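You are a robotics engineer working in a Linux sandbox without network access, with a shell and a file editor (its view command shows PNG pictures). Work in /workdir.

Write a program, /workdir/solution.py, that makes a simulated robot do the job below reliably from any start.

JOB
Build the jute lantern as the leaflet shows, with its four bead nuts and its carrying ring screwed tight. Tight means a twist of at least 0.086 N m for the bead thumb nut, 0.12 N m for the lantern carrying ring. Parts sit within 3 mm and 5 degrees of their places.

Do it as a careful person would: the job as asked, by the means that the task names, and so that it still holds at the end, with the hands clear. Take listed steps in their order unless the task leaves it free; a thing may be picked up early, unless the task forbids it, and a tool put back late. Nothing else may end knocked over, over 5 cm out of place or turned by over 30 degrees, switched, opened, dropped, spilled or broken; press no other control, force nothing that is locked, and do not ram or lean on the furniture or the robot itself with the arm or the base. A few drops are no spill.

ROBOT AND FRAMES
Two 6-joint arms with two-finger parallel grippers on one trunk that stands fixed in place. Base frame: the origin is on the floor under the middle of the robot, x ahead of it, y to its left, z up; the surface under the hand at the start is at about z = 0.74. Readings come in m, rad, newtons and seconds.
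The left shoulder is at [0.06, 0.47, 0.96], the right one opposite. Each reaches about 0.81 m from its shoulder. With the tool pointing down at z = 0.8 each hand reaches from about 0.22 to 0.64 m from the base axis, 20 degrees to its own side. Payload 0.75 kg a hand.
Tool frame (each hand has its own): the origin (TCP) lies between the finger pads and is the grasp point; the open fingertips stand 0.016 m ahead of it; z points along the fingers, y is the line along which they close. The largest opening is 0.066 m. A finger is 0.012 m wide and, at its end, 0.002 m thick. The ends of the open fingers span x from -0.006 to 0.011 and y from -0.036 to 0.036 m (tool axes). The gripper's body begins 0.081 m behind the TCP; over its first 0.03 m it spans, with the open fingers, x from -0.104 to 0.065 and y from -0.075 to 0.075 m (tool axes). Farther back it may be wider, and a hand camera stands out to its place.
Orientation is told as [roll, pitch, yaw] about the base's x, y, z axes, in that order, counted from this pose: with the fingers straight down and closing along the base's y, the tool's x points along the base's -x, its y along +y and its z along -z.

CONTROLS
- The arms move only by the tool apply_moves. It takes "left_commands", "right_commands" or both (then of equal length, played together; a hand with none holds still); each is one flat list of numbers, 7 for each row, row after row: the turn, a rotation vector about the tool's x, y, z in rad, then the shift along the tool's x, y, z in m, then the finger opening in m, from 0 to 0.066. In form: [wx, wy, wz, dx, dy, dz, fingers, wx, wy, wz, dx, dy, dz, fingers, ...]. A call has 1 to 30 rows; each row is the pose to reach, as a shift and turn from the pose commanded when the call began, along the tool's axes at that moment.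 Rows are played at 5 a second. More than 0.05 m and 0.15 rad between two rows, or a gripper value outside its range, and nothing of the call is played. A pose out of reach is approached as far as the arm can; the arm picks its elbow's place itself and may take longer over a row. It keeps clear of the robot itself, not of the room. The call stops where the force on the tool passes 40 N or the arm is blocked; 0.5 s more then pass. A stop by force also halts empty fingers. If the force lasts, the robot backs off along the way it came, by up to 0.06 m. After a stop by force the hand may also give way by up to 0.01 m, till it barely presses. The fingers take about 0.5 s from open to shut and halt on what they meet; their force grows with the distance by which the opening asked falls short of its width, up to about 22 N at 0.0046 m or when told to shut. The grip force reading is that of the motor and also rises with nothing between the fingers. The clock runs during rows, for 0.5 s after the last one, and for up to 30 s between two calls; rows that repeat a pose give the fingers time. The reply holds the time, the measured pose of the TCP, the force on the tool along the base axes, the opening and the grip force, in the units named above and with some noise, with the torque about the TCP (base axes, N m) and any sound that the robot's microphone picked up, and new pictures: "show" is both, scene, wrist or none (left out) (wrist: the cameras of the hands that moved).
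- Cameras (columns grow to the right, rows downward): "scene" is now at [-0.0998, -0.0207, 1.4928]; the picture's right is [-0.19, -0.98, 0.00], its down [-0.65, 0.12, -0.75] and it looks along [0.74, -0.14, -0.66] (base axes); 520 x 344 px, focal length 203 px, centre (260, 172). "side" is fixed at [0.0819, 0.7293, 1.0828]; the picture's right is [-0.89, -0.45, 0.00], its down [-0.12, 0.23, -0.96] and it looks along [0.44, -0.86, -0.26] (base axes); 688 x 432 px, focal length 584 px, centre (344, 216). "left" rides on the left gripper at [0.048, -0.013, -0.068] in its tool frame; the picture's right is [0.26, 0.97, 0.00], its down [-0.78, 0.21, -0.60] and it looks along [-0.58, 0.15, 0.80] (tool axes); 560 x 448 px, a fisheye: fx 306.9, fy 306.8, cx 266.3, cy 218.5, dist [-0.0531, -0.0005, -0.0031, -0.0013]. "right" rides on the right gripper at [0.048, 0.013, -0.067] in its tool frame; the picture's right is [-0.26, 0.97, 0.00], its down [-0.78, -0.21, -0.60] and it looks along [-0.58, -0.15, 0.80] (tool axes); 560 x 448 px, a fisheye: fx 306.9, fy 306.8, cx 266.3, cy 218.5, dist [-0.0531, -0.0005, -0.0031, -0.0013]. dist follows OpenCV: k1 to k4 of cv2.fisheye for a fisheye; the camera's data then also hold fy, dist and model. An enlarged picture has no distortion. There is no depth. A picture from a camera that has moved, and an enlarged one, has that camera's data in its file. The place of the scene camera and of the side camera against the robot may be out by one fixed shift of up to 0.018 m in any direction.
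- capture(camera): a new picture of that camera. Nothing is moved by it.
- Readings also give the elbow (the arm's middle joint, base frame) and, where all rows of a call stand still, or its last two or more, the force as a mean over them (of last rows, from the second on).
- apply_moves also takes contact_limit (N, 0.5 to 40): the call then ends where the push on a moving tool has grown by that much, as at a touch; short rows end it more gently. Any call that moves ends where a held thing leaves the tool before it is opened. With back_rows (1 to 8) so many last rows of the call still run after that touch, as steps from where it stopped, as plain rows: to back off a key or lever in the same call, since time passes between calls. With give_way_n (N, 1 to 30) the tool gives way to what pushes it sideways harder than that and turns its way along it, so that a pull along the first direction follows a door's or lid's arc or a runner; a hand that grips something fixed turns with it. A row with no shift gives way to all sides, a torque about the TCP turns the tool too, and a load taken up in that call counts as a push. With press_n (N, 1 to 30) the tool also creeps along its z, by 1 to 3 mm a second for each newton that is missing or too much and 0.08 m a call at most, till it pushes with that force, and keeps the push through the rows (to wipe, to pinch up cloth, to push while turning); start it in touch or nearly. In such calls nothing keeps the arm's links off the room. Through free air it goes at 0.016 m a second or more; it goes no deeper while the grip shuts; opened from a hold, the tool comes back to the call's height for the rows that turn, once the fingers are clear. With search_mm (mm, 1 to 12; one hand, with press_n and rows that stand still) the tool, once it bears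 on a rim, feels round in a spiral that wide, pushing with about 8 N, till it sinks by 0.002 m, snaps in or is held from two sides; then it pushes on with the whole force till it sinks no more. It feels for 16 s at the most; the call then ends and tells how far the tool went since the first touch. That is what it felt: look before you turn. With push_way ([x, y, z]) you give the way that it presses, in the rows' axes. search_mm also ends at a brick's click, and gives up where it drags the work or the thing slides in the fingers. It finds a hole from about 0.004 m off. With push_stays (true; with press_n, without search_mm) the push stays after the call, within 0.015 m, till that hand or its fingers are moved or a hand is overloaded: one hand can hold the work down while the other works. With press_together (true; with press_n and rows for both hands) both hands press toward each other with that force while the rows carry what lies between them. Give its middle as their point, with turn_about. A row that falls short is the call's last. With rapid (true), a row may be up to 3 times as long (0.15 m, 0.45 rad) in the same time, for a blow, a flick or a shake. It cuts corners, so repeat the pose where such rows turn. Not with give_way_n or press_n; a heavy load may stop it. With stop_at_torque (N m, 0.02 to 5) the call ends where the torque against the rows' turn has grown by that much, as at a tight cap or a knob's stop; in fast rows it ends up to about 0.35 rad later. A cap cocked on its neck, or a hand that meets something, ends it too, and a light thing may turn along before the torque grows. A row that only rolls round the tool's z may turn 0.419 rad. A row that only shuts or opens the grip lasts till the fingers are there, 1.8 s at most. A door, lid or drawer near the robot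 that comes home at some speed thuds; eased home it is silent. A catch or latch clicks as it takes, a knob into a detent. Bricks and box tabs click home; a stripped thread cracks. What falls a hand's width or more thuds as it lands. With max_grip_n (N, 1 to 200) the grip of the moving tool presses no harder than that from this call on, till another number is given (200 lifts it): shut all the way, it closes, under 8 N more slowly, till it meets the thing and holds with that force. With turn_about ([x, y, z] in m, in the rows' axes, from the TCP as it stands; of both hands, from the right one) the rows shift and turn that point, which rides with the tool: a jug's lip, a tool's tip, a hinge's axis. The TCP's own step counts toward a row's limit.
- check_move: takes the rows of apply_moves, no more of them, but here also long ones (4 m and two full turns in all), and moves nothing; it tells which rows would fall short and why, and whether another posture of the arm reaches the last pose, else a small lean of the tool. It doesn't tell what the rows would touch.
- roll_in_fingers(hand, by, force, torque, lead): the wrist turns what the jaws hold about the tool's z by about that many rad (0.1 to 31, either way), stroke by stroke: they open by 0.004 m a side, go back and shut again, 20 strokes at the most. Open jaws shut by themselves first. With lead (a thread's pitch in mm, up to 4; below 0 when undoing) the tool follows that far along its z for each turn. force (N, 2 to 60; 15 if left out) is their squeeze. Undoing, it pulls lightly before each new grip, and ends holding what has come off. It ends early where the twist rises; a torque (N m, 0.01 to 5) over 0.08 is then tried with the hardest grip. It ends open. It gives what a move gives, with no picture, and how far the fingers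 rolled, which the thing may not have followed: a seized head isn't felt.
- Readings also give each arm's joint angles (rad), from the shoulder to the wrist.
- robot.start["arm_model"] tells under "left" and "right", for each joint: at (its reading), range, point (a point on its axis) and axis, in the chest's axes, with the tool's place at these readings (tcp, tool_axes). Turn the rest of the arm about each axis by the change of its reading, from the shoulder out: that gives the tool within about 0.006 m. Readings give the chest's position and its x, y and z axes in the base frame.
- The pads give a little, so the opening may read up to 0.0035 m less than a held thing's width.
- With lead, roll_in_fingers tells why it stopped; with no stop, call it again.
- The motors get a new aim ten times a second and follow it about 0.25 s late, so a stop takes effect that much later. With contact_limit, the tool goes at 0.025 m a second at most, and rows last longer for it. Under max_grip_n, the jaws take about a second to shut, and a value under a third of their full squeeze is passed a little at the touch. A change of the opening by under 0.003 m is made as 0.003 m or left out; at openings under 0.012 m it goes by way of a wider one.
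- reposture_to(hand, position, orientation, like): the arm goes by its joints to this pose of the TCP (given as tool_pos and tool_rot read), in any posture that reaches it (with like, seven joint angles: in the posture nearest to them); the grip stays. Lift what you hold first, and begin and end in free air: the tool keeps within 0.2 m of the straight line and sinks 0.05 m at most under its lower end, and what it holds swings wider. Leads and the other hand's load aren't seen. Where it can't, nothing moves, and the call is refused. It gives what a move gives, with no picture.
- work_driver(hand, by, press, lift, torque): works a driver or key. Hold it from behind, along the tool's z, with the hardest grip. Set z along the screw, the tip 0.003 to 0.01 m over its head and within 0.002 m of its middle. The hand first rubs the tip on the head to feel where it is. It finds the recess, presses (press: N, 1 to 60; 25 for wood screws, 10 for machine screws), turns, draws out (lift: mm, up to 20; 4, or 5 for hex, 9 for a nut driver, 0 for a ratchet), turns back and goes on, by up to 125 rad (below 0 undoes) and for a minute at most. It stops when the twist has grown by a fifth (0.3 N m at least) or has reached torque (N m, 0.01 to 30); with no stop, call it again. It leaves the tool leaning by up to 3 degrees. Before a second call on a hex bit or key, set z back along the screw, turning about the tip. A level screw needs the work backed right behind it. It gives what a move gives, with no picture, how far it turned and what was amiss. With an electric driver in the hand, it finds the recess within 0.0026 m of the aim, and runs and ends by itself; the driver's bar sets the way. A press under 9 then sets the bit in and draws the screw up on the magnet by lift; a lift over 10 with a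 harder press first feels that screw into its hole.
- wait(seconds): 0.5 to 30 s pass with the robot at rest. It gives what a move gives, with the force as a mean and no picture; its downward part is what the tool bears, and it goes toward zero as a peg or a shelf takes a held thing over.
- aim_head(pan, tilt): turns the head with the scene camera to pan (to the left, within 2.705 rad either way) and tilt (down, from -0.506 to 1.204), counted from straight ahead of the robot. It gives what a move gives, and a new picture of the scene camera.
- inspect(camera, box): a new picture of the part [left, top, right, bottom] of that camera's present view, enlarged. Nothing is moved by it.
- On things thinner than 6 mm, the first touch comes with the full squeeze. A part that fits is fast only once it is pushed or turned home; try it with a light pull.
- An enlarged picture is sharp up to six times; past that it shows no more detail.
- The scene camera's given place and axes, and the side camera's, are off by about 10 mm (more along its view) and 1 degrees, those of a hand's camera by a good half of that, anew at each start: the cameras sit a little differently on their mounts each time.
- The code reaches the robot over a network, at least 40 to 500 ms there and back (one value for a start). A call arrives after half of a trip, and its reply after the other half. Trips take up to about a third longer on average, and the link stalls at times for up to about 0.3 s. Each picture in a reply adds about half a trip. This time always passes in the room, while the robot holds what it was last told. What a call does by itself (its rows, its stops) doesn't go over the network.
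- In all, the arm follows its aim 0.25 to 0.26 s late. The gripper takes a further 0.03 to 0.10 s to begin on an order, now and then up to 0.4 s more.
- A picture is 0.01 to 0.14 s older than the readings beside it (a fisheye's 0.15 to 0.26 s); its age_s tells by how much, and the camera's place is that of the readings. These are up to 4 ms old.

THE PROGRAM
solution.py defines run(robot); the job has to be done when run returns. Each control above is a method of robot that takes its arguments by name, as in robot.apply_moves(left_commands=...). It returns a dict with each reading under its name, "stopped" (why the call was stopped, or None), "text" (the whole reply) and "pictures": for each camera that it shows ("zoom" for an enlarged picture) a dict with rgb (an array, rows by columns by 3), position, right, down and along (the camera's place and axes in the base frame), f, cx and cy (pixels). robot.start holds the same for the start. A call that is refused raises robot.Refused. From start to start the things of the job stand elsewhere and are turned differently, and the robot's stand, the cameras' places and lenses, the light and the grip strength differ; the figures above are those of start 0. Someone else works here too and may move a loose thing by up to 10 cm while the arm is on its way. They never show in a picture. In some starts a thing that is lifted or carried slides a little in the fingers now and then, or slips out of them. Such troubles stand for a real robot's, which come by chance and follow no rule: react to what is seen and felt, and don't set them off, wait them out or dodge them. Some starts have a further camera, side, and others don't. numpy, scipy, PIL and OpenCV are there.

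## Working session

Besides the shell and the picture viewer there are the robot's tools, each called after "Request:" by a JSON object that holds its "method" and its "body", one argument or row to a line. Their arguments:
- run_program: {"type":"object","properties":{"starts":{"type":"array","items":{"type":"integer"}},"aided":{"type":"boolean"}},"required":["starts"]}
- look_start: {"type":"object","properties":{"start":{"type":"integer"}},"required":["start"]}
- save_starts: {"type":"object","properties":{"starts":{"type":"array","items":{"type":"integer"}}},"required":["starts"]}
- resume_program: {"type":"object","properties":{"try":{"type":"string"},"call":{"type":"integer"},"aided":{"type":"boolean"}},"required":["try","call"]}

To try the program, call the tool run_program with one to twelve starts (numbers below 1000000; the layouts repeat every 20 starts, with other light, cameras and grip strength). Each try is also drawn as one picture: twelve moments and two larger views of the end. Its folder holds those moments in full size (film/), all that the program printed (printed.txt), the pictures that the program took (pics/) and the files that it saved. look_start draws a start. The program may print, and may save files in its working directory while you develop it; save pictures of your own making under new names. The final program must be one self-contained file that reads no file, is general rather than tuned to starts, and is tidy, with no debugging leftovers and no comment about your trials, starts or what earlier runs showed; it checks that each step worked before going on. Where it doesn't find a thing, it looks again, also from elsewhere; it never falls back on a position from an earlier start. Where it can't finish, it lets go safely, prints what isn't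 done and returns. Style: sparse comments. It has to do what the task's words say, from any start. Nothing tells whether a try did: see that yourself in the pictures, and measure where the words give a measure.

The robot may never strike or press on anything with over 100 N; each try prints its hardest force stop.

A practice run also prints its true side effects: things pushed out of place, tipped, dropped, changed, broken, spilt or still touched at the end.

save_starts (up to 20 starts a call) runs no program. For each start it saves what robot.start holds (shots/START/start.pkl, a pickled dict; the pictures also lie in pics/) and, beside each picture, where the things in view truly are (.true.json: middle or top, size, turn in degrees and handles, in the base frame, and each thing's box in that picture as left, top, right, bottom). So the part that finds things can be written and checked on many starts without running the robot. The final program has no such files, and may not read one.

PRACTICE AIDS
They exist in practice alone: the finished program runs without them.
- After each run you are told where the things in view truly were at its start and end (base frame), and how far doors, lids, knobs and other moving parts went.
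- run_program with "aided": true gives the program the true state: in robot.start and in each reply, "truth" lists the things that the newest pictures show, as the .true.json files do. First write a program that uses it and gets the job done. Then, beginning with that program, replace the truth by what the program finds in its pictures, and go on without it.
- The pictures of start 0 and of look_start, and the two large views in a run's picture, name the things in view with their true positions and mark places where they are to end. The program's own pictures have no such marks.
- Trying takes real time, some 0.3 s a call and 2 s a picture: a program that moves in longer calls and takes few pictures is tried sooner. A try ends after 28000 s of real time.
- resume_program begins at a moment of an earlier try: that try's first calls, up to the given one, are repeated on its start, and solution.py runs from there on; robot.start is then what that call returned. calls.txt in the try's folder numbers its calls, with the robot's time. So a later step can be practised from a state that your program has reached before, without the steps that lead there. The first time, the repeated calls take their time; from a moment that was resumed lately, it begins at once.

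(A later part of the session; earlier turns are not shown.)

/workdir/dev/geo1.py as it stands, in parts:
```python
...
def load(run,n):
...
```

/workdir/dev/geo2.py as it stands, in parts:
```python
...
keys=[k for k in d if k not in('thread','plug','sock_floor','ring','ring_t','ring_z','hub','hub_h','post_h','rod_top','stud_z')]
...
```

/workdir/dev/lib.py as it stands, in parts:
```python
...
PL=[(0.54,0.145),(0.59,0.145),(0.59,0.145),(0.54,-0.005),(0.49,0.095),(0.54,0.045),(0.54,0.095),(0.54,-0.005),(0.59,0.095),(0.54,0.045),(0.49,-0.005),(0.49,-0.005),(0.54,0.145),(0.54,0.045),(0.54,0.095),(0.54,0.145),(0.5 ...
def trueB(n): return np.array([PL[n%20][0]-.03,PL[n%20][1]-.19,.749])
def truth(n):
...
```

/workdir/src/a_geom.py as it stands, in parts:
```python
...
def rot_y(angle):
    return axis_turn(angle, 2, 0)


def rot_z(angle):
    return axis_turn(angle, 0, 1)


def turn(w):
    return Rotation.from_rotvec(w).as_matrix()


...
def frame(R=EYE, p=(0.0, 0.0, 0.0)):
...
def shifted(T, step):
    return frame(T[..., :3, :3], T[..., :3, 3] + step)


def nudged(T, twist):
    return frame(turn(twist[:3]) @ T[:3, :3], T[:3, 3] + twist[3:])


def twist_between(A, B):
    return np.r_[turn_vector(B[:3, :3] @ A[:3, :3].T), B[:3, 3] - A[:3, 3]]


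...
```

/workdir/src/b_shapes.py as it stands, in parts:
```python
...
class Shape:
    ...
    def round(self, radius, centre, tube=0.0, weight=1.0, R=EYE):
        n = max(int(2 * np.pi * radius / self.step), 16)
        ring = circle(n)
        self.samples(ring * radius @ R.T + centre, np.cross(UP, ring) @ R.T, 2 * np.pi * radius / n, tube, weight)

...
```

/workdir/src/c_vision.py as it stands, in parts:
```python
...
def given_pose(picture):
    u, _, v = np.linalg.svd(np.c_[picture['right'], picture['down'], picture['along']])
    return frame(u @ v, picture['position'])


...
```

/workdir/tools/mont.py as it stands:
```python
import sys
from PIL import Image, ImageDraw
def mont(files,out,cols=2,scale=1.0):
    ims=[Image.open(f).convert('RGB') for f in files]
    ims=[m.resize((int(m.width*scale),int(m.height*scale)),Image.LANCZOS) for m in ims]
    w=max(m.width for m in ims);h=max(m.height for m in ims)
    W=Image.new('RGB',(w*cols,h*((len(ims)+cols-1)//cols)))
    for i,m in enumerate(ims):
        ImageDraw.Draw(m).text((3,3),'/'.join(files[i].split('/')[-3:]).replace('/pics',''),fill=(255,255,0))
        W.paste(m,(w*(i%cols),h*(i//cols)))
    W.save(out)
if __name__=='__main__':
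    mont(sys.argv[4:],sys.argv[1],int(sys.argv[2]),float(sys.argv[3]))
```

View /workdir/start0/pics/000_scene.png

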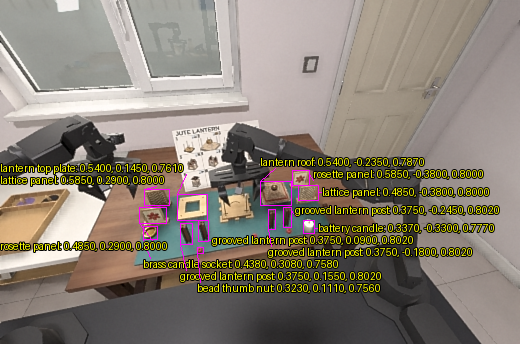

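```bash
cd /workdir; ls pics runs/002_start0 runs/002_start0/pics runs/003_start0/pics | head -80; ls /tmp/*.png | head -80; cat shots/10/pics/000_scene.true.json | head -c 2500
```

```text
pics:

runs/002_start0:
calls.txt
film
film.png
pics
printed.txt
solution.py

runs/002_start0/pics:
000_left.json
000_left.png
000_right.json
000_right.png
000_scene.json
000_scene.png
000_side.json
000_side.png
003_scene.json
003_scene.png
004_zoom.json
004_zoom.png
005_zoom.json
005_zoom.png
006_zoom.json
006_zoom.png
007_zoom.json
007_zoom.png
008_zoom.json
008_zoom.png
009_zoom.json
009_zoom.png
010_zoom.json
010_zoom.png
011_zoom.json
011_zoom.png
012_zoom.json
012_zoom.png
013_zoom.json
013_zoom.png

runs/003_start0/pics:
000_left.json
000_left.png
000_right.json
000_right.png
000_scene.json
000_scene.png
000_side.json
000_side.png
003_right.json
003_right.png
004_zoom.json
004_zoom.png
006_right.json
006_right.png
007_zoom.json
007_zoom.png
010_right.json
010_right.png
011_zoom.json
011_zoom.png
015_right.json
015_right.png
017_zoom.json
017_zoom.png
020_right.json
020_right.png
021_zoom.json
021_zoom.png
024_right.json
024_right.png
026_right.json
026_right.png
027_right.json
027_right.png
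029_right.json
029_right.png
030_right.json
/tmp/a.png
/tmp/b.png
/tmp/g17.png
/tmp/g4.png
/tmp/scenes.png
{"time_s": 0.0, "things": [{"name": "brass candle socket", "centre": [0.304, 0.162, 0.758], "size": [0.05, 0.05, 0.018], "yaw": 35.0, "tilt": 0, "foot_top_z": [0.749, 0.767], "box": [157, 250, 174, 267]}, {"name": "battery candle", "centre": [0.495, -0.505, 0.777], "size": [0.038, 0.038, 0.057], "yaw": 107.0, "tilt": 0, "foot_top_z": [0.749, 0.806], "box": [317, 168, 327, 180]}, {"name": "grooved lantern post", "centre": [0.325, 0.005, 0.802], "size": [0.02, 0.02, 0.106], "yaw": 90.0, "tilt": 0, "foot_top_z": [0.749, 0.855], "box": [205, 222, 216, 244]}, {"name": "grooved lantern post", "centre": [0.325, -0.06, 0.802], "size": [0.02, 0.02, 0.106], "yaw": 180.0, "tilt": 0, "foot_top_z": [0.749, 0.855], "box": [225, 217, 235, 239]}, {"name": "grooved lantern post", "centre": [0.325, -0.33, 0.802], "size": [0.02, 0.02, 0.106], "yaw": 90.0, "tilt": 0, "foot_top_z": [0.749, 0.855], "box": [297, 198, 309, 221]}, {"name": "grooved lantern post", "centre": [0.325, -0.395, 0.802], "size": [0.02, 0.02, 0.106], "yaw": 180.0, "tilt": 0, "foot_top_z": [0.749, 0.855], "box": [313, 194, 325, 216]}, {"name": "rosette panel", "centre": [0.435, 0.14, 0.8], "size": [0.079, 0.005, 0.098], "yaw": -90.0, "tilt": 0, "foot_top_z": [0.751, 0.849], "box": [152, 206, 182, 225]}, {"name": "rosette panel", "centre": [0.535, -0.53, 0.8], "size": [0.079, 0.005, 0.098], "yaw": -90.0, "tilt": 0, "foot_top_z": [0.751, 0.849], "box": [314, 152, 335, 169]}, {"name": "lattice panel", "centre": [0.435, -0.53, 0.8], "size": [0.079, 0.005, 0.098], "yaw": -90.0, "tilt": 0, "foot_top_z": [0.751, 0.849], "box": [325, 167, 347, 186]}, {"name": "lattice panel", "centre": [0.535, 0.14, 0.8], "size": [0.079, 0.005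, 0.098], "yaw": -90.0, "tilt": 0, "foot_top_z": [0.751, 0.849], "box": [153, 185, 181, 204]}, {"name": "lantern top plate", "centre": [0.49, -0.005, 0.761], "size": [0.124, 0.124, 0.008], "yaw": -90.0, "tilt": 0, "foot_top_z": [0.757, 0.765], "box": [191, 187, 227, 219]}, {"name": "lantern roof", "centre": [0.49, -0.385, 0.787], "size": [0.13, 0.13, 0.077], "yaw": -90.0, "tilt": 0, "foot_top_z": [0.749, 0.826], "box": [278, 166, 318, 194]}, {"name": "bead thumb nut", "centre": [0.282, -0.054, 0.756], "size": [0.021, 0.02, 0.015], "yaw": 174.0, "tilt": 0, "foot_top_z": [0.749, 0.764], "box": [229, 243, 235, 250]}, {"name": "bead thumb nut", "centre": [0.376, -0.35, 0.756], "size": [0.021, 0.02, 0.015], "yaw": 25.0, "tilt": 0, "foot_top_z": [0.749, 0.764]}, {"name": "bead thumb nut", "centre": 
```

```bash
cd /workdir; python tools/mont.py /tmp/a.png 3 1.0 runs/002_start0/pics/00[4-9]_zoom.png runs/002_start0/pics/01[0-3]_zoom.png; ls runs/003_start0/pics/*.png | wc -l; python tools/mont.py /tmp/b.png 4 0.75 runs/003_start0/pics/*zoom.png
```

```text
19
```

View /tmp/a.png

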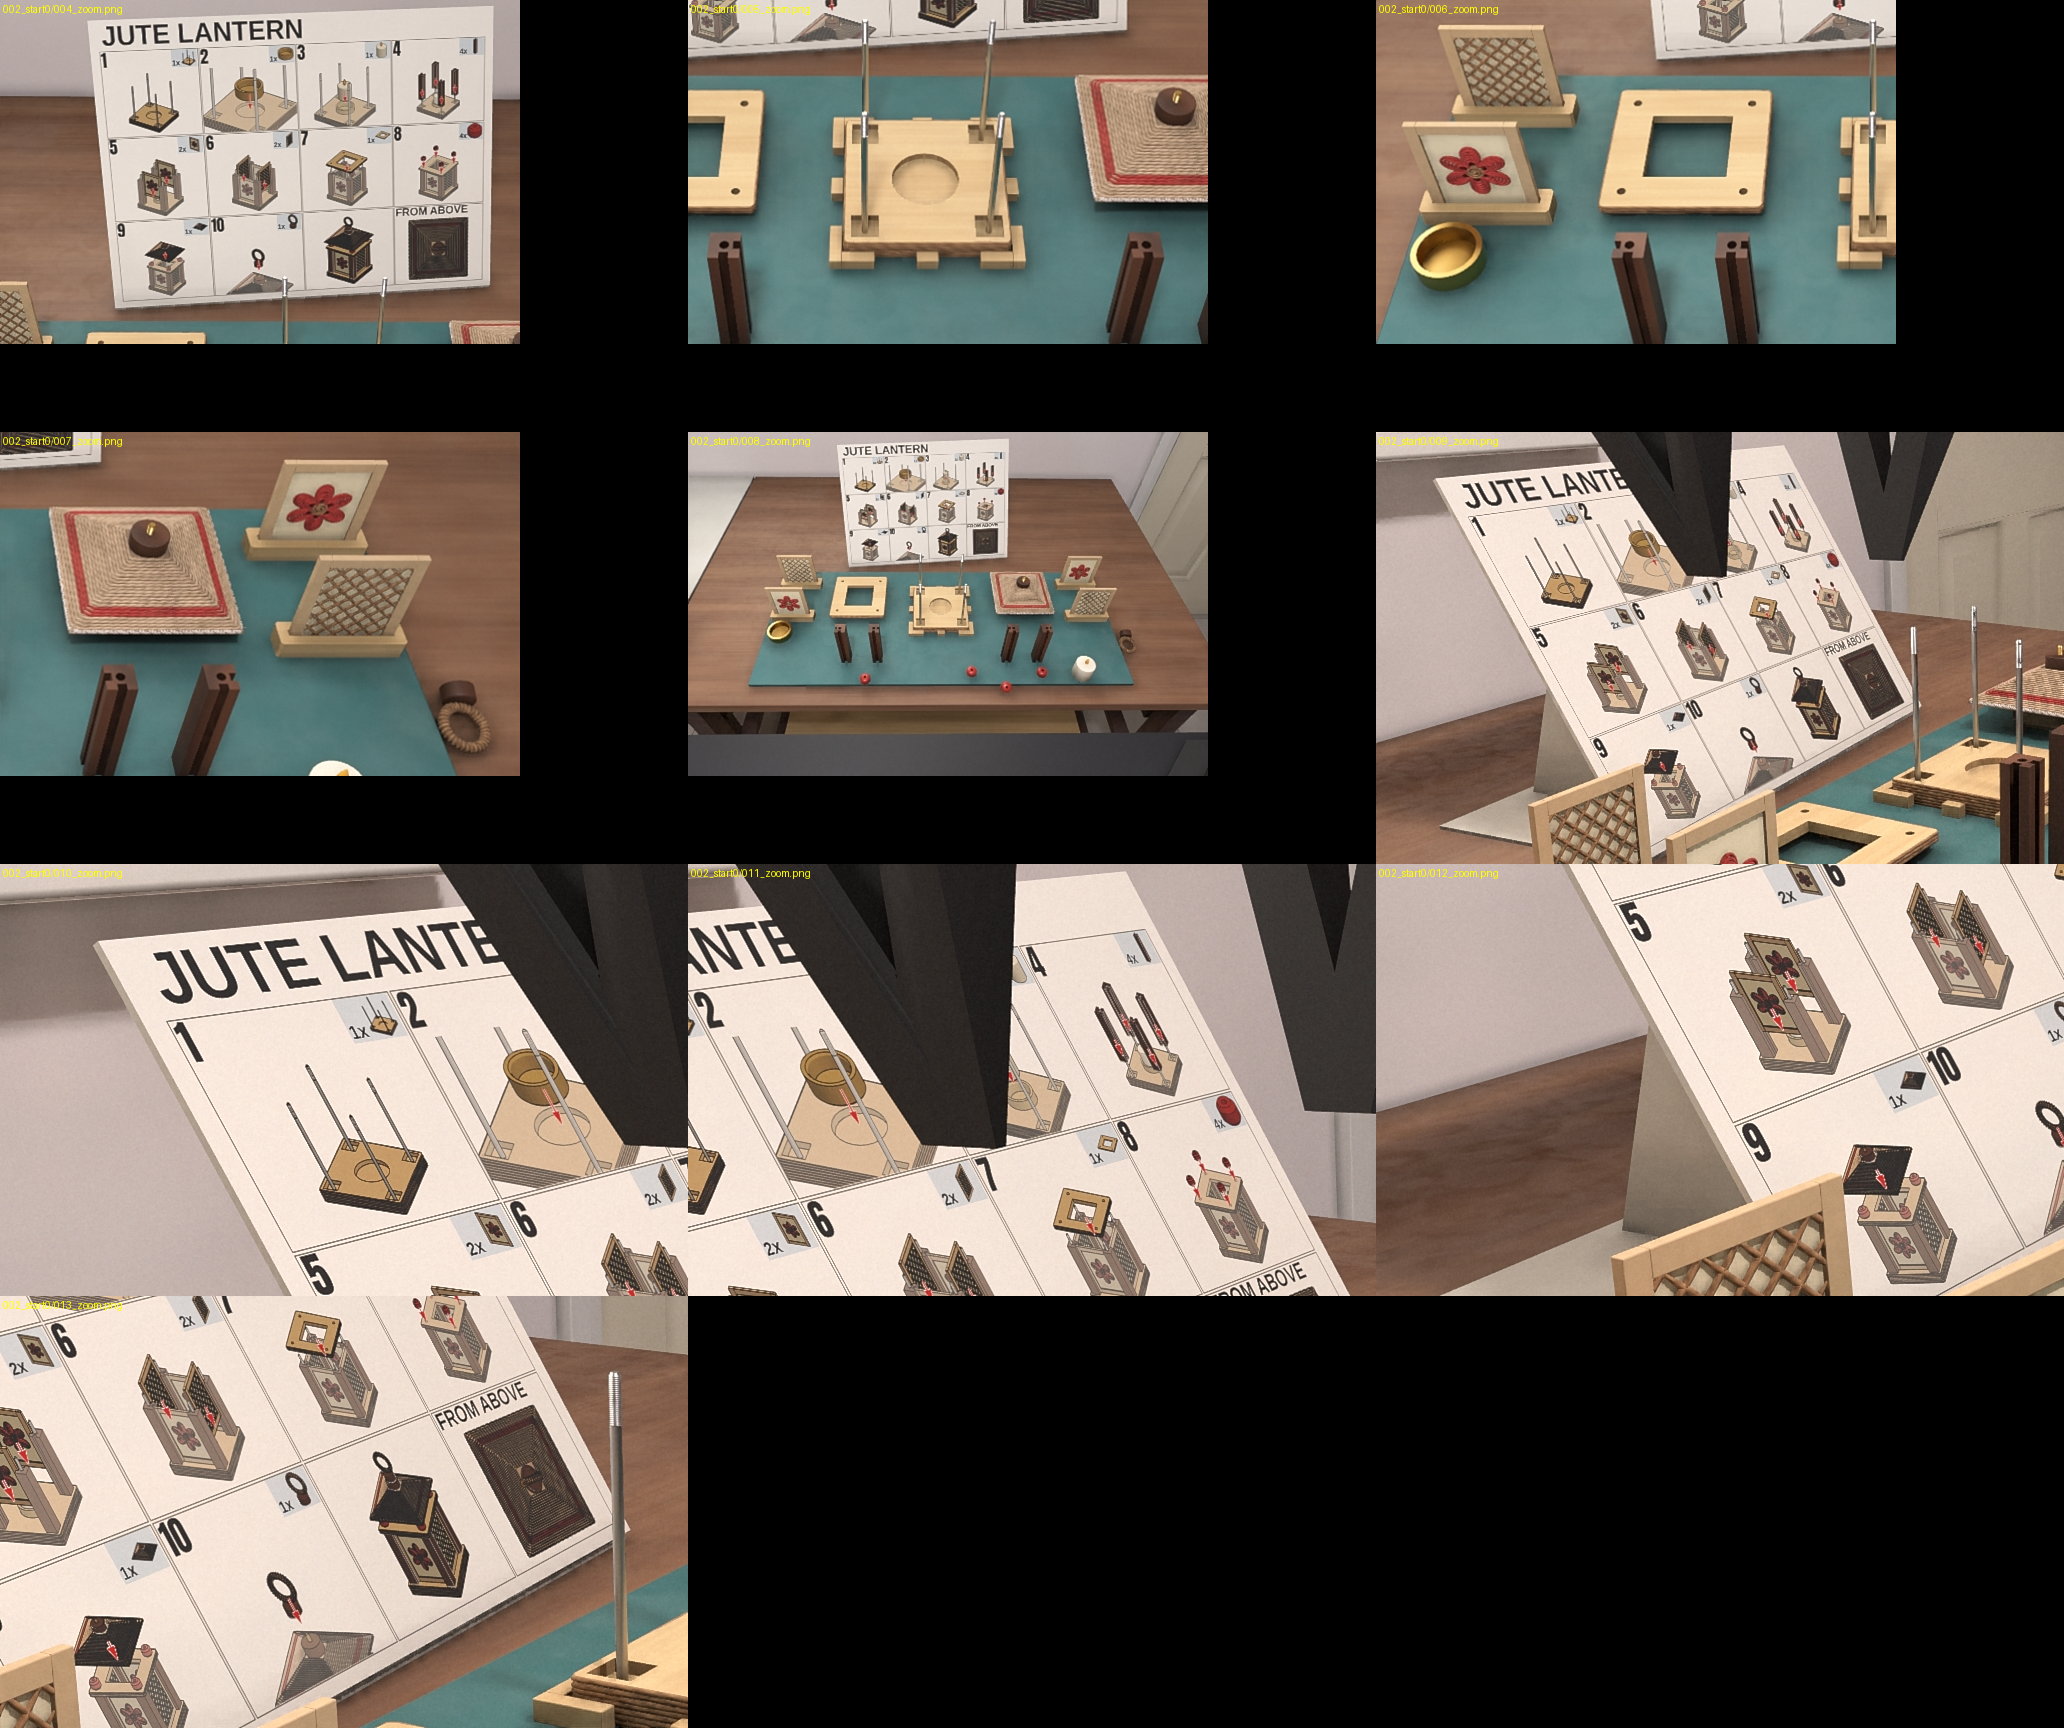

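View /tmp/b.png

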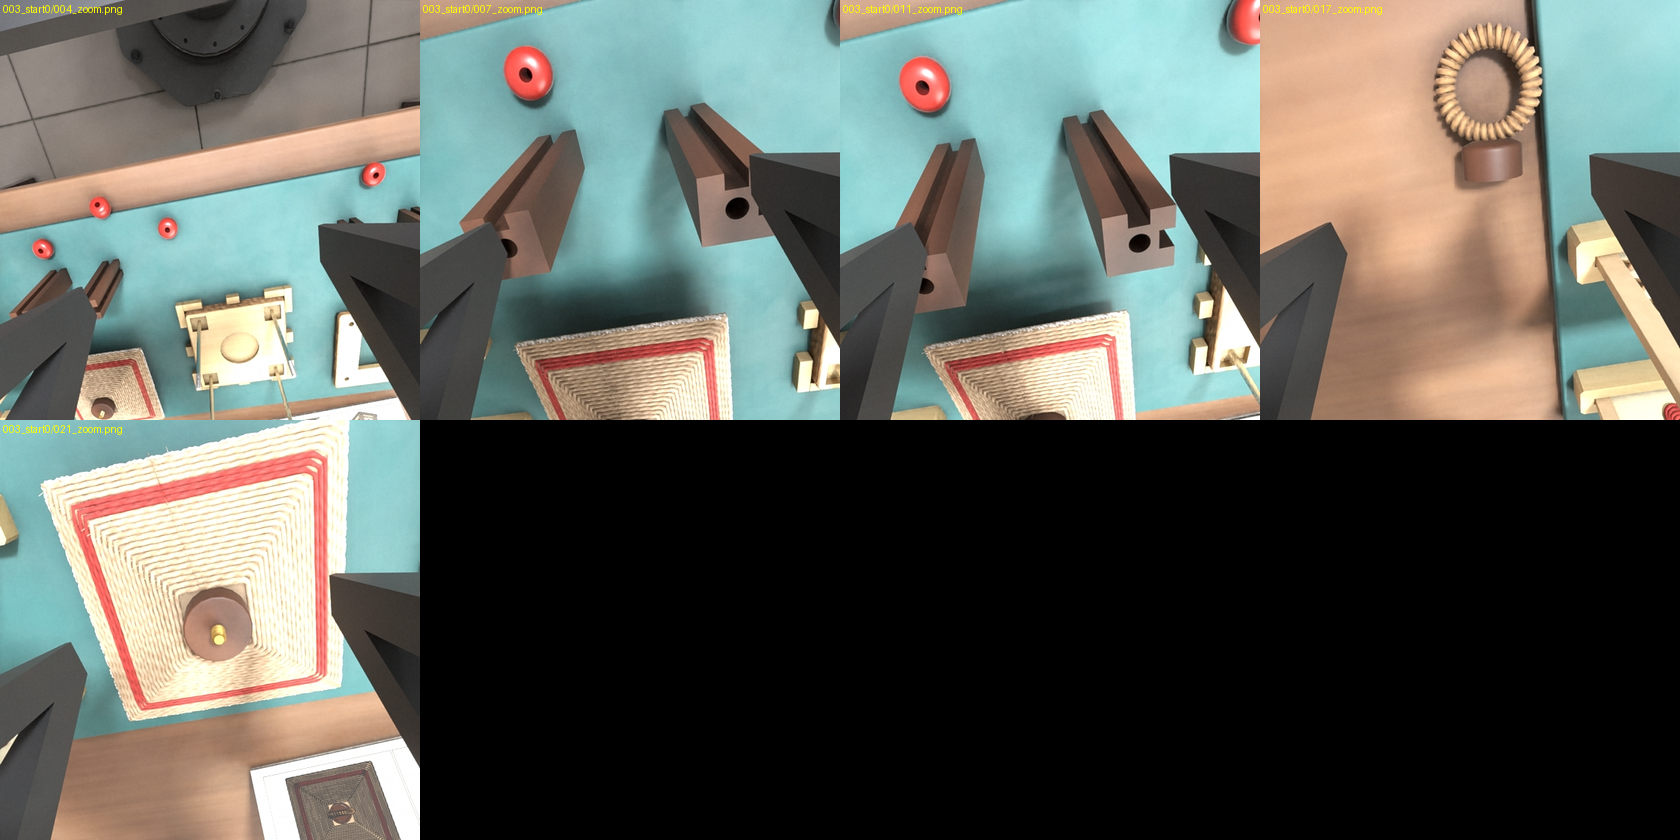

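```bash
cd /workdir; cat dev/geo2.py; sed -i 's/PL\[n%20\]\[0\]-.03,/PL[n%20][0]-.034,/' dev/lib.py dev/k0.py
cat > dev/err1.py <<'E'
exec(open('/workdir/dev/lib.py').read())
from scipy.optimize import least_squares
d,Ws,Cs=pickle.load(open('/workdir/dev/geo2.pkl','rb'))
print({k:round(v,2) for k,v in d.items()})
print(type(Cs),len(Cs),type(Cs[0]),len(Cs[0]))
L=pickle.load(open('/workdir/runs/005_start17/log.pkl','rb'))
print(L[0][1].keys()); 
st=pickle.load(open('/workdir/shots/0/start.pkl','rb')); print(st['arm_model']['right'])
E
python dev/err1.py
```

```text
__name__='x'
exec(open('/workdir/dev/geo1.py').read()); exec(open('/workdir/dev/bundle.py').read())
d=dict(DIM); d.update(eave=25,eave_lo=22,peak_z=55,band0=55,band1=49)
S=shapes(d); res=pickle.load(open('/tmp/cams.pkl','rb')); sets=[]
for run,n in (('005_start17',17),('005_start4',4)):
    W=world(n,S,d); G=load(run,n)
    for (c,v),T in zip(G,res[n]): c.T=T
    sets.append((W,G))
keys=[k for k in d if k not in('thread','plug','sock_floor','ring','ring_t','ring_z','hub','hub_h','post_h','rod_top','stud_z')]
d=bundle(sets,d,keys,shapes,iters=8,reach0=20)
pickle.dump((d,[[b.T for b in W] for W,G in sets],[[c.T for c,v in G] for W,G in sets]),open('/workdir/dev/geo2.pkl','wb'))
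for W,G in sets:
    print([(b.name,(b.p/MM).round(1).tolist(),round(lean_of(b.T)/DEG,1)) for b in W if b.cov is not None])
W,G=sets[0]; W2,G2=sets[1]
sheet([overlay(G[i][1][1],W,spacing=8) for i in(3,4,5,12,13,26)]+[overlay(G2[i][1][1],W2,spacing=8) for i in(9,12,13)],'/tmp/a.png',3)
{'rod': np.float64(46.07), 'rod_r': np.float64(2.33), 'rod_top': 137.0, 'thread': 120.0, 'base': np.float64(61.96), 'deck': np.float64(17.22), 'pocket': np.float64(10.27), 'recess': np.float64(25.59), 'cr_out': np.float64(72.07), 'cr_in': np.float64(63.09), 'cr_h': np.float64(9.13), 'cr_l': np.float64(38.76), 'cr_m': np.float64(8.15), 'mat_x0': np.float64(-190.74), 'mat_x1': np.float64(128.23), 'mat_y': np.float64(388.75), 'mat_t': np.float64(6.53), 'st_x0': np.float64(-20.93), 'st_x1': np.float64(79.11), 'st_y': np.float64(334.88), 'st_l': np.float64(48.27), 'st_w': np.float64(11.25), 'st_h': np.float64(16.08), 'post': np.float64(9.89), 'post_h': 106.0, 'groove': np.float64(2.99), 'groove_in': np.float64(5.67), 'bore': np.float64(2.92), 'pan_w': np.float64(39.49), 'pan_t': np.float64(2.47), 'pan_h': np.float64(97.53), 'pan_f': np.float64(8.79), 'plate': np.float64(61.67), 'plate_t': np.float64(8.39), 'window': np.float64(31.66), 'hole': np.float64(3.03), 'roof': np.float64(65.39), 'eave': np.float64(30.72), 'eave_lo': np.float64(26.32), 'peak': np.float64(13.52), 'peak_z': np.float64(55.13), 'band0': np.float64(55.52), 'band1': np.float64(48.96), 'knob': np.float64(14.73), 'knob_z': np.float64(67.3), 'stud': np.float64(2.84), 'stud_z': 77.0, 'plug': 31.0, 'sock': np.float64(23.29), 'sock_in': np.float64(22.92), 'sock_h': np.float64(14.11), 'sock_floor': 4.0, 'wax': np.float64(19.16), 'wax_h': np.float64(38.85), 'bead': np.float64(10.63), 'bead_h': np.float64(9.72), 'bead_hole': np.float64(2.0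), 'ring': 15.0, 'ring_t': 4.0, 'ring_z': 30.0, 'hub': 11.0, 'hub_h': 13.0}
<class 'list'> 2 <class 'list'> 29
dict_keys(['stopped', 'text', 'time_s', 'left_tool_pos', 'left_tool_rot', 'left_ft_force', 'left_moment', 'left_finger_gap', 'left_finger_force', 'left_joint angles', 'left_elbow', 'right_tool_pos', 'right_tool_rot', 'right_ft_force', 'right_moment', 'right_finger_gap', 'right_finger_force', 'right_joint angles', 'right_elbow', 'chest position', 'chest axes', 'head pan, tilt', 'pics', 'cmd', 'wall', 'q', 'meas'])
{'at': [1.07408, 0.42551, 0.0, 0.9732, -0.00157, 1.75632, 1.07373], 'range': [[-3.05433, 3.05433], [-1.81514, 1.22173], [0.0, 0.0], [0.03491, 3.10669], [-3.05433, 3.05433], [-1.8326, 2.19911], [-3.05433, 3.05433]], 'point': [[0.06, -0.47, -0.048], [0.06, -0.47, 0.0], [0.06, -0.47, 0.0], [0.1449, -0.3134, 0.2487], [0.2388, -0.1402, 0.2829], [0.2857, -0.0536, 0.3], [0.2852, -0.0549, 0.1953]], 'axis': [[0.0, 0.0, 1.0], [-0.8791, 0.4766, 0.0], [0.0, 0.0, 0.0], [-0.8791, 0.4766, 0.0], [0.4695, 0.8662, 0.1712], [-0.879, 0.4768, -0.0016], [-0.005, -0.0126, -0.9999]], 'slides': [False, False, False, False, False, False, False], 'tcp': [0.2848, -0.0561, 0.1003], 'tool_axes': [[-1.0, 0.0008, 0.0042], [0.0007, 0.9999, -0.0126], [-0.0043, -0.0126, -0.9999]]}
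```

```bash
cd /workdir; cat > dev/err1.py <<'E'
exec(open('/workdir/dev/lib.py').read())
from scipy.optimize import least_squares
d,Ws,Cs=pickle.load(open('/workdir/dev/geo2.pkl','rb'))
def chain(s,q,tool=.2):
    A=rot_z(s*q[0]); P0=vec(.06,-s*.47,.96); R1=A@rot_y(q[1]); P1=P0+R1@[.06,0,.3]; R2=R1@rot_y(q[2]); P2=P1+R2@[0,0,.3]
    R3=R2@rot_z(s*q[3]); R4=R3@rot_y(q[4]); R5=R4@rot_z(s*q[5]); P3=P2+R5[:,2]*tool
    ax=[s*UP,A[:,1],A[:,1],s*R2[:,2],R3[:,1],s*R4[:,2]]; pts=[P0,P0,P1,P2,P2,P2]
    m=[(.9,P0+(P1-P0)*.7,1),(.32+.41,P1+(P2-P1)*.65,2),(.9,P2+R5[:,2]*.075,5)]
    tau=np.array([sum(np.cross(p-pts[j],[0,0,-9.81*mm])@ax[j] for mm,p,k in m if k>=j) for j in range(6)])
    return frame(R5,P3),tau
data={}
for (run,n),C in zip((('005_start17',17),('005_start4',4)),Cs):
    L=pickle.load(open(f'/workdir/runs/{run}/log.pkl','rb')); i=0
    for tag,e in L:
        for c,p in e['pics'].items():
            if c!='zoom':
                T=shifted(C[i],trueB(n)+[.004,0,0]*np.array(0)); i+=1
                if c!='scene':
                    s=1 if c=='right' else -1; q=e['q'][c]; F,tau=chain(s,q)
                    data.setdefault((n,c),[]).append((s,q,inv(frame(e['meas'][c][1],e['meas'][c][0]))@given_pose(p),T,tau,twist_between(F,frame(e['meas'][c][1],e['meas'][c][0])),e['cmd'][c]))
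                else: print('scene',twist_between(given_pose(p),T)/np.r_[[DEG]*3,[MM]*3])
U=np.r_[[DEG]*3,[MM]*3]
for key,rows in data.items():
    print(key,len(rows),'fk-vs-read',np.abs([r[5]/U for r in rows]).max(0))
    def res(x,mode,raw=False):
        out=[]
        for s,q,M,T,tau,_,_ in rows:
            dq=x[:6]*DEG
            if mode>0: dq=dq+x[18:24]*DEG*tau/[1,8,3,.3,.4,1]
            if mode>1: dq=dq+x[24:30]*DEG*np.tanh(tau/.05)
            F=frame(turn(x[12:15]*DEG*.1),x[15:18]*MM)@chain(s,q+dq)[0]@M@frame(turn(x[6:9]*DEG),x[9:12]*MM)
            out.append(twist_between(F,T)/U)
        out=np.array(out)
        return out if raw else np.r_[(out/[.1,.1,.1,.4,.4,.4]).ravel(),x/np.r_[[2]*6,[1]*3,[5]*3,[1]*3,[3]*3,[1]*12]]
    for mode in range(3):
        x=least_squares(res,np.zeros(30),args=(mode,)).x
        print(mode,'rms',np.sqrt((res(x,mode,True)**2).mean(0)),'off',x[:6],'mount',x[6:12],'base',x[12:18],'flex',x[18:24],'bl',x[24:30])
    print(np.c_[res(x,2,True),[r[4] for r in rows]])
E
python dev/err1.py
```

```text
scene [-0.61  0.43 -0.76 -0.08 -3.4  12.59]
scene [ -0.04   0.19   0.02   5.97 -11.3   11.43]
(17, 'right') 14 fk-vs-read [0.1  0.15 0.12 0.63 0.77 0.62]
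0 rms [0.08 0.16 0.17 0.58 0.56 0.46] off [-0.24 -0.49  0.48  1.02 -1.72 -2.07] mount [ 0.16  0.62 -0.17  1.59 -5.48 -6.73] base [ 0.34  1.84 -0.57 -6.16 -0.28  0.42] flex [0. 0. 0. 0. 0. 0.] bl [0. 0. 0. 0. 0. 0.]
1 rms [0.1  0.15 0.17 0.55 0.55 0.44] off [-0.23 -0.71  0.85  0.99 -1.69 -2.07] mount [ 0.12  0.62 -0.15  1.63 -5.65 -6.51] base [ 0.73  1.67 -0.51 -5.62  0.55  0.77] flex [-0.    0.19 -0.23  0.13  0.    0.  ] bl [0. 0. 0. 0. 0. 0.]
2 rms [0.1  0.15 0.17 0.55 0.55 0.44] off [-0.23 -0.57  0.67  0.99 -1.69 -2.07] mount [ 0.12  0.62 -0.15  1.63 -5.64 -6.52] base [ 0.74  1.67 -0.51 -5.61  0.57  0.74] flex [-0.    0.2  -0.23  0.14  0.1  -0.  ] bl [-0.   -0.14  0.17 -0.   -0.04  0.  ]
[[-0.04  0.06 -0.13  0.63 -0.96 -0.09  0.    9.18  4.02 -0.   -0.01 -0.  ]
 [ 0.07 -0.    0.06 -0.08 -0.54  0.18  0.    9.42  4.13  0.17  0.08  0.  ]
 [ 0.1   0.02  0.09  0.23  0.41  0.01  0.    8.82  4.1  -0.11  0.11 -0.  ]
 [-0.04 -0.01 -0.01  0.21  0.51 -0.42  0.    6.34  3.69  0.1   0.29  0.  ]
 [ 0.14  0.04  0.01  0.5  -0.45 -0.69  0.    7.32  3.84 -0.36  0.   -0.  ]
 [ 0.04 -0.01  0.13 -0.37  0.1   0.11  0.    8.56  3.94  0.38 -0.01  0.  ]
 [ 0.08  0.18  0.07  0.42 -0.82 -0.52  0.    8.52  3.84 -0.02 -0.14  0.  ]
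 [-0.11  0.06 -0.04 -0.16 -0.05 -0.28  0.    4.5   3.64  0.1   0.18  0.  ]
 [-0.18  0.12 -0.09  0.02  0.39  0.6   0.    6.41  3.84 -0.11  0.03 -0.  ]
 [ 0.08  0.18  0.    0.92 -0.08  0.35  0.    7.9   3.9   0.12 -0.05  0.  ]
 [-0.09 -0.04 -0.48 -0.55  0.92  0.36  0.    8.05  3.91 -0.   -0.01  0.  ]
 [-0.09  0.07  0.02 -0.01  0.47  0.96  0.    4.82  3.41  0.17  0.1  -0.  ]
 [ 0.1  -0.46  0.33 -1.27 -0.45 -0.32  0.    5.38  3.58  0.   -0.   -0.  ]
 [-0.06  0.04  0.01 -0.58  0.56 -0.24  0.    6.12  3.64  0.   -0.01 -0.  ]]
(17, 'left') 14 fk-vs-read [0.14 0.15 0.09 0.69 0.59 1.05]
0 rms [0.15 0.14 0.19 0.87 0.77 0.42] off [-0.38 -0.45 -0.14  1.11  0.68  1.02] mount [-0.1  -0.18 -0.33 -0.81 -5.81  1.66] base [ 0.88  2.21  0.21 -2.06  0.8  -2.35] flex [0. 0. 0. 0. 0. 0.] bl [0. 0. 0. 0. 0. 0.]
1 rms [0.15 0.14 0.19 0.89 0.75 0.42] off [-0.38 -0.4  -0.49  1.11  0.65  1.01] mount [-0.12 -0.18 -0.35 -0.83 -5.89  1.77] base [ 0.87  2.12  0.18 -1.83  0.74 -2.1 ] flex [ 0.   -0.06  0.32  0.05  0.06  0.  ] bl [0. 0. 0. 0. 0. 0.]
2 rms [0.15 0.14 0.19 0.88 0.75 0.42] off [-0.38 -0.33 -0.42  1.11  0.65  1.01] mount [-0.11 -0.18 -0.35 -0.82 -5.9   1.73] base [ 0.83  2.11  0.18 -1.82  0.64 -2.14] flex [-0.   -0.05  0.34  0.09  0.22 -0.  ] bl [ 0.   -0.08 -0.11 -0.05 -0.07  0.  ]
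[[-0.12  0.07 -0.09  0.28  0.67  0.15  0.    9.3   4.01 -0.   -0.01  0.  ]
 [-0.08  0.01 -0.04  0.47  1.01  0.42  0.    9.37  4.09  0.17  0.05 -0.  ]
 [ 0.    0.02 -0.12  0.76 -0.14 -0.17  0.    8.66  4.09 -0.12  0.11  0.  ]
 [ 0.04  0.03 -0.22  0.12  0.2  -0.03  0.    6.16  3.69  0.1   0.3  -0.  ]
 [-0.1   0.06 -0.1   0.95  0.76 -0.81  0.    7.24  3.81 -0.36 -0.01 -0.  ]
 [-0.07 -0.03 -0.15 -0.16  0.47  0.53  0.    8.36  3.9   0.38 -0.02 -0.  ]
 [-0.12  0.1  -0.17  0.51  1.13 -0.35  0.    8.5   3.83 -0.02 -0.14 -0.  ]
 [ 0.04  0.06 -0.04 -0.27 -0.3   0.11  0.    4.41  3.66  0.1   0.18 -0.  ]
 [ 0.16  0.06 -0.01  0.9  -0.34  0.63  0.    6.41  3.83 -0.12  0.02  0.  ]
 [-0.02  0.18 -0.07  0.45 -0.12 -0.12  0.    7.8   3.89  0.12 -0.05  0.  ]
 [ 0.44 -0.05  0.14 -0.9  -1.58 -0.75  0.    7.93  3.9  -0.   -0.01  0.  ]
 [ 0.15 -0.01  0.01  0.47 -0.4   0.15  0.    4.66  3.42  0.16  0.11 -0.  ]
 [-0.11 -0.45  0.53 -2.02 -1.13 -0.2   0.    5.23  3.56  0.   -0.01  0.  ]
 [ 0.07 -0.    0.26 -1.6  -0.23  0.4   0.    5.97  3.63 -0.   -0.01  0.  ]]
(4, 'right') 14 fk-vs-read [0.12 0.11 0.23 0.69 0.71 0.75]
0 rms [0.24 0.24 0.55 0.73 1.35 0.98] off [-0.43 -0.4   0.47  1.78 -3.52  2.41] mount [-0.35 -0.88  0.27  3.11  2.78 11.75] base [  0.24   1.6   -1.1  -11.85  -0.89   2.84] flex [0. 0. 0. 0. 0. 0.] bl [0. 0. 0. 0. 0. 0.]
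1 rms [0.25 0.21 0.55 0.75 1.3  0.99] off [-0.42 -0.48 -0.31  1.77 -3.54  2.41] mount [-0.4  -0.88  0.3   3.18  2.64 11.89] base [  0.42   1.36  -1.02 -11.06  -0.48   3.14] flex [-0.    0.03  0.71  0.13  0.12  0.  ] bl [0. 0. 0. 0. 0. 0.]
2 rms [0.26 0.22 0.54 0.78 1.28 1.  ] off [-0.42 -0.41 -0.41  1.78 -3.56  2.43] mount [-0.35 -0.89  0.28  3.14  2.55 11.77] base [  0.6    1.35  -1.01 -10.99  -0.1    3.13] flex [0.   0.05 0.88 0.35 0.3  0.  ] bl [-0.   -0.1  -0.1  -0.22 -0.1   0.  ]
[[ 0.17  0.02  0.16  0.35 -2.68  0.26  0.    9.15  4.02 -0.   -0.01  0.  ]
 [ 0.06  0.14  0.55 -0.34 -0.35  1.03  0.    7.77  3.97  0.15  0.07  0.  ]
 [-0.09  0.1  -0.08  0.43 -0.04  0.34  0.    7.5   3.97 -0.14  0.09  0.  ]
 [ 0.04 -0.23  0.49  0.42 -0.18  0.02  0.    4.69  3.56  0.04  0.38  0.  ]
 [ 0.44 -0.25  0.48  1.33 -1.   -1.6   0.    6.52  3.63 -0.38 -0.1   0.  ]
 [-0.23  0.09  0.37 -0.17 -1.1   0.59  0.    6.64  3.66  0.35 -0.05  0.  ]
 [ 0.14 -0.09 -0.06  0.07 -0.95 -0.9   0.    8.63  3.81 -0.   -0.14 -0.  ]
 [ 0.12  0.33  0.36  1.16  1.1   1.99  0.    3.79  3.67  0.03  0.23  0.  ]
 [-0.21  0.11 -0.03  0.34  0.04 -0.16  0.    6.52  3.82 -0.12 -0.01 -0.  ]
 [ 0.02  0.21  0.39 -0.53  0.11  0.18  0.    6.97  3.83  0.12 -0.03 -0.  ]
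 [-0.67 -0.38 -1.48 -1.15  3.16 -1.84  0.    7.06  3.81  0.   -0.01  0.  ]
 [-0.34  0.32 -0.1   0.19  0.85  0.38  0.    3.47  3.45  0.07  0.29 -0.  ]
 [ 0.16 -0.34 -0.59 -0.78  0.77 -0.94  0.    3.83  3.5   0.   -0.01 -0.  ]
 [ 0.07  0.08 -0.56 -1.52  0.26  0.7   0.    4.91  3.54  0.   -0.01 -0.  ]]
(4, 'left') 14 fk-vs-read [0.15 0.11 0.13 0.57 0.8  1.21]
0 rms [0.15 0.13 0.23 0.79 0.79 0.83] off [ 0.48 -0.15 -0.38 -1.48  0.27  1.58] mount [ 0.22 -0.44 -0.56 -2.72 -0.29  4.99] base [ 1.31  2.17  0.38 -4.27  0.32 -2.15] flex [0. 0. 0. 0. 0. 0.] bl [0. 0. 0. 0. 0. 0.]
1 rms [0.16 0.12 0.23 0.8  0.73 0.85] off [ 0.47 -0.03 -1.31 -1.46  0.24  1.57] mount [ 0.19 -0.46 -0.57 -2.72 -0.32  5.09] base [ 1.36  1.87  0.32 -3.62  0.18 -2.04] flex [-0.   -0.16  0.8   0.08 -0.11  0.  ] bl [0. 0. 0. 0. 0. 0.]
2 rms [0.16 0.12 0.23 0.8  0.73 0.86] off [ 0.47 -0.02 -1.05 -1.46  0.25  1.57] mount [ 0.18 -0.46 -0.58 -2.74 -0.3   5.1 ] base [ 1.38  1.84  0.31 -3.56  0.21 -2.07] flex [-0.   -0.16  0.81  0.05  0.04  0.  ] bl [-0.   -0.01 -0.26  0.03 -0.06  0.  ]
[[ 0.15  0.18 -0.11  0.99  0.5   1.88  0.    9.26  4.02  0.   -0.01  0.  ]
 [-0.06  0.11 -0.31 -0.04  0.52  0.7   0.    9.64  4.11  0.17  0.07  0.  ]
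 [-0.07  0.01 -0.04  0.4   0.64 -0.7   0.    9.8   4.2  -0.1   0.15 -0.  ]
 [ 0.   -0.04 -0.04  0.53  0.15  0.17  0.    7.9   3.91  0.15  0.27  0.  ]
 [-0.07 -0.12 -0.06  1.06  0.31 -0.74  0.    8.37  4.05 -0.33  0.1   0.  ]
 [-0.07 -0.09 -0.26 -0.23  0.81  0.36  0.    9.95  4.11  0.41  0.04 -0.  ]
 [-0.18 -0.03 -0.09  0.02  1.24 -0.71  0.    8.66  3.84 -0.03 -0.15 -0.  ]
 [ 0.16 -0.08 -0.07 -0.91 -0.66  0.05  0.    5.61  3.67  0.15  0.13  0.  ]
 [ 0.29  0.27  0.1   0.33 -1.19  1.04  0.    6.76  3.89 -0.1   0.05 -0.  ]
 [ 0.04  0.12 -0.25  0.8   0.27 -0.9   0.    9.05  3.97  0.12 -0.07 -0.  ]
 [ 0.3  -0.18  0.27 -1.01 -1.3  -1.27  0.    9.23  4.01  0.   -0.01  0.  ]
 [ 0.09 -0.    0.03  0.55 -0.35 -0.58  0.    6.27  3.53  0.22  0.06  0.  ]
 [-0.22 -0.09  0.45 -1.03 -0.53 -0.15  0.    6.94  3.72  0.   -0.01 -0.  ]
 [-0.09 -0.11  0.43 -1.54 -0.4   0.81  0.    7.47  3.79  0.   -0.01 -0.  ]]
```

```bash
cd /workdir; cat > dev/err2.py <<'E'
exec(open('/workdir/dev/err1.py').read().split("U=np.r_")[0].replace("else: print('scene'","else: ('scene'"))
sys.path.insert(0,'/workdir/dev'); import k0
U=np.r_[[DEG]*3,[MM]*3]
L=pickle.load(open('/workdir/runs/005_start17/log.pkl','rb'))
for tag,e in L[20:30]:
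    q=e['q']['right']; print(tag,e['right_joint angles'] if 'right_joint angles' in e else '',e.get('right_tool_pos'),e.get('right_tool_rot'),(q-k0.ik('right',*e['meas']['right']))*1000, e.get('chest position'))
names=dict(off=(6,2),mr=(3,1),mt=(3,6),br=(3,.1),bt=(3,3),flex=(6,1),gain=(6,1),len=(4,2),dirn=(6,.3),cos=(6,1))
def model(s,q,M,tau,dirn,P):
    dq=P['off']*DEG+P['flex']*DEG*tau/[1,8,3,.3,.4,1]+P['gain']*DEG*(q-[.6,.6,1.3,0,1,0])+P['dirn']*DEG*dirn+P['cos']*DEG*np.cos(q)
    q=q+dq; l=P['len']*MM
    A=rot_z(s*q[0]); P0=vec(.06,-s*.47,.96); R1=A@rot_y(q[1]); P1=P0+R1@[.06,0,.3+l[0]]; R2=R1@rot_y(q[2]); P2=P1+R2@[0,l[2],.3+l[1]]
    R5=R2@rot_z(s*q[3])@rot_y(q[4])@rot_z(s*q[5])
    return frame(turn(P['br']*DEG),P['bt']*MM)@frame(R5,P2+R5[:,2]*.2)@M@frame(turn(P['mr']*DEG),P['mt']*MM)
for use in(['off','mr','mt','br','bt'],['flex'],['gain'],['len'],['dirn'],['cos'],['gain','flex','len']):
  use=list(dict.fromkeys(['off','mr','mt','br','bt']+use)); print(use)
  for key,rows in data.items():
    h=key[1]; Mn=np.mean([r[2] for r in rows],0); R=[]; prev=np.zeros(6)
    for s,q,M,T,tau,tw,cmd in rows:
        Tm=nudged(chain(s,q)[0],tw)@M@np.linalg.inv(Mn); qq=k0.ik(h,Tm[:3,3],Tm[:3,:3]); R.append((s,qq,Mn,tau,np.sign(qq-prev),T)); prev=qq
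    def un(x):
        P={k:np.zeros(n) for k,(n,s) in names.items()}; i=0
        for k in use: P[k]=x[i:i+names[k][0]]*names[k][1]; i+=names[k][0]
        return P
    def res(x,raw=False):
        P=un(x); out=np.array([twist_between(model(*r[:5],P),r[5])/U for r in R])
        return out if raw else np.r_[(out/[.1,.1,.1,.4,.4,.4]).ravel(),x]
    x=least_squares(res,np.zeros(sum(names[k][0] for k in use))).x
    print(key,'rms',np.sqrt((res(x,True)**2).mean(0)),*[f'{k} {un(x)[k]}' for k in (use[5:] or use)])
E
python dev/err2.py
```

```text
zoom:right  None None [-1.06  1.38 -0.84 -1.32  0.6  -0.75] None
jmove [0.937, 0.281, 0.0, 1.813, -0.389, 0.553, 0.436] [0.3879, -0.0916, 0.913] [-0.141, -0.548, 0.82] [ 0.42  2.77 -3.02  2.1   1.99 -3.34] [0.0001, -0.0001, 0.9598]
jmove [0.995, 0.204, 0.0, 1.981, -0.55, 0.377, 0.745] [0.3536, -0.0883, 0.9102] [-0.023, -0.656, 0.712] [-0.13  1.21 -2.15  1.49  0.92 -2.25] [0.0001, -0.0001, 0.9598]
cap  None None [-0.13  1.21 -2.15  1.49  0.92 -2.25] None
zoom:right  None None [-0.13  1.21 -2.15  1.49  0.92 -2.25] None
jmove [0.648, 0.288, 0.0, 1.792, 0.424, 0.71, -0.787] [0.4089, -0.1386, 0.9068] [0.059, -0.473, 1.145] [ 0.25  2.56 -3.29 -0.74 -0.46 -0.15] [0.0001, -0.0001, 0.9598]
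jmove [0.476, 0.342, 0.0, 1.703, 0.916, 0.867, -1.559] [0.4455, -0.1352, 0.9438] [0.011, -0.784, 1.491] [ 0.44  1.63 -2.97 -1.85 -0.38  0.47] [0.0001, -0.0001, 0.9598]
cap  None None [ 0.44  1.63 -2.97 -1.85 -0.38  0.47] None
zoom:right  None None [ 0.44  1.63 -2.97 -1.85 -0.38  0.47] None
jmove [0.92, 0.461, 0.0, 1.506, 0.024, 1.03, 0.138] [0.3553, -0.0757, 0.8892] [0.042, -0.141, 0.766] [ 0.12  2.27 -0.82  0.71 -0.43 -2.39] [0.0001, -0.0001, 0.9598]
['off', 'mr', 'mt', 'br', 'bt']
(17, 'right') rms [0.07 0.14 0.17 0.61 0.48 0.34] off [-0.29 -0.45  0.39  1.03 -1.68 -2.09] mr [ 0.22  0.64 -0.22] mt [ 1.53 -5.67 -6.63] br [ 0.06  0.18 -0.06] bt [-6.23  0.54  0.46]
(17, 'left') rms [0.12 0.16 0.21 0.79 0.71 0.39] off [-0.39 -0.23 -0.29  1.1   0.63  0.94] mr [-0.04 -0.14 -0.37] mt [-0.74 -6.03  2.07] br [0.07 0.2  0.02] bt [-2.19  0.65 -1.48]
(4, 'right') rms [0.24 0.25 0.54 0.71 1.37 0.86] off [-0.44 -0.39  0.44  1.76 -3.54  2.53] mr [-0.31 -0.8   0.11] mt [ 2.83  2.64 11.77] br [ 0.03  0.18 -0.11] bt [-11.9   -0.27   2.8 ]
(4, 'left') rms [0.13 0.11 0.23 0.75 0.76 0.81] off [ 0.49 -0.12 -0.41 -1.52  0.26  1.44] mr [ 0.29 -0.36 -0.64] mt [-2.7  -0.46  5.  ] br [0.12 0.24 0.04] bt [-4.46 -0.2  -2.27]
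['off', 'mr', 'mt', 'br', 'bt', 'flex']
(17, 'right') rms [0.08 0.13 0.17 0.58 0.48 0.33] flex [-0.    0.14 -0.25  0.15 -0.01  0.  ]
(17, 'left') rms [0.13 0.15 0.21 0.8  0.68 0.39] flex [-0.   -0.04  0.34  0.08 -0.02  0.  ]
(4, 'right') rms [0.25 0.22 0.54 0.72 1.33 0.87] flex [ 0.   -0.07  0.81  0.17  0.15  0.  ]
(4, 'left') rms [0.14 0.11 0.23 0.75 0.7  0.83] flex [ 0.   -0.21  0.74  0.07 -0.15  0.  ]
['off', 'mr', 'mt', 'br', 'bt', 'gain']
(17, 'right') rms [0.09 0.12 0.16 0.59 0.47 0.35] gain [ 0.08  0.17  0.04 -0.22  0.02 -0.04]
(17, 'left') rms [0.12 0.15 0.21 0.85 0.6  0.38] gain [-0.09 -0.07 -0.05 -0.1   0.04 -0.06]
(4, 'right') rms [0.23 0.25 0.51 0.85 1.1  0.78] gain [-0.21 -0.32 -0.36 -0.34 -0.3  -0.26]
(4, 'left') rms [0.14 0.1  0.2  0.8  0.55 0.8 ] gain [-0.14 -0.13 -0.07 -0.27  0.07 -0.18]
['off', 'mr', 'mt', 'br', 'bt', 'len']
(17, 'right') rms [0.06 0.14 0.17 0.49 0.46 0.33] len [ 0.97 -0.49  1.8   0.  ]
(17, 'left') rms [0.11 0.16 0.22 0.68 0.58 0.37] len [-0.07 -0.16 -2.61  0.  ]
(4, 'right') rms [0.23 0.25 0.54 0.71 1.03 0.76] len [-1.81 -1.57  2.68  0.  ]
(4, 'left') rms [0.13 0.12 0.23 0.72 0.56 0.8 ] len [-1.06 -0.37 -2.23  0.  ]
['off', 'mr', 'mt', 'br', 'bt', 'dirn']
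(17, 'right') rms [0.07 0.13 0.17 0.62 0.47 0.31] dirn [ 0.02 -0.01 -0.02 -0.06 -0.01 -0.01]
(17, 'left') rms [0.11 0.15 0.18 0.83 0.64 0.39] dirn [ 0.    0.01  0.   -0.04 -0.   -0.15]
(4, 'right') rms [0.21 0.26 0.38 0.79 1.26 0.87] dirn [-0.05  0.01 -0.02 -0.17 -0.04 -0.48]
(4, 'left') rms [0.15 0.12 0.16 0.79 0.64 0.64] dirn [-0.01 -0.04 -0.07 -0.    0.03 -0.2 ]
['off', 'mr', 'mt', 'br', 'bt', 'cos']
(17, 'right') rms [0.07 0.14 0.17 0.61 0.48 0.35] cos [-0.13 -0.06  0.04  0.02  0.    0.05]
(17, 'left') rms [0.13 0.15 0.2  0.83 0.62 0.36] cos [ 0.04  0.36  0.1   0.23 -0.02  0.1 ]
(4, 'right') rms [0.23 0.24 0.51 0.8  1.2  0.74] cos [-0.09  1.46  0.49  0.3   0.46  0.36]
(4, 'left') rms [0.14 0.1  0.21 0.78 0.64 0.82] cos [ 0.03  0.45  0.18  0.18 -0.01  0.23]
['off', 'mr', 'mt', 'br', 'bt', 'gain', 'flex', 'len']
(17, 'right') rms [0.08 0.13 0.15 0.47 0.4  0.32] gain [ 0.22 -0.2   0.2  -0.16  0.25 -0.06] flex [ 0.    0.56 -0.24  0.12  0.16  0.  ] len [ 0.45 -1.59  2.15  0.  ]
(17, 'left') rms [0.13 0.15 0.22 0.63 0.55 0.36] gain [-0.03 -0.32  0.    0.09  0.18 -0.08] flex [-0.    0.39 -0.03  0.25  0.19 -0.  ] len [ 0.57 -0.28 -2.82  0.  ]
(4, 'right') rms [0.25 0.23 0.5  0.69 0.96 0.74] gain [ 0.02 -0.55  0.1   0.14  0.28 -0.28] flex [-0.    0.65 -0.31  0.54  0.41  0.  ] len [-0.5  -2.9   2.73  0.  ]
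(4, 'left') rms [0.14 0.11 0.21 0.68 0.47 0.79] gain [ 0.01 -0.29  0.06 -0.15  0.12 -0.19] flex [ 0.    0.43 -0.08  0.13 -0.05  0.  ] len [-0.28 -0.92 -2.79  0.  ]
```

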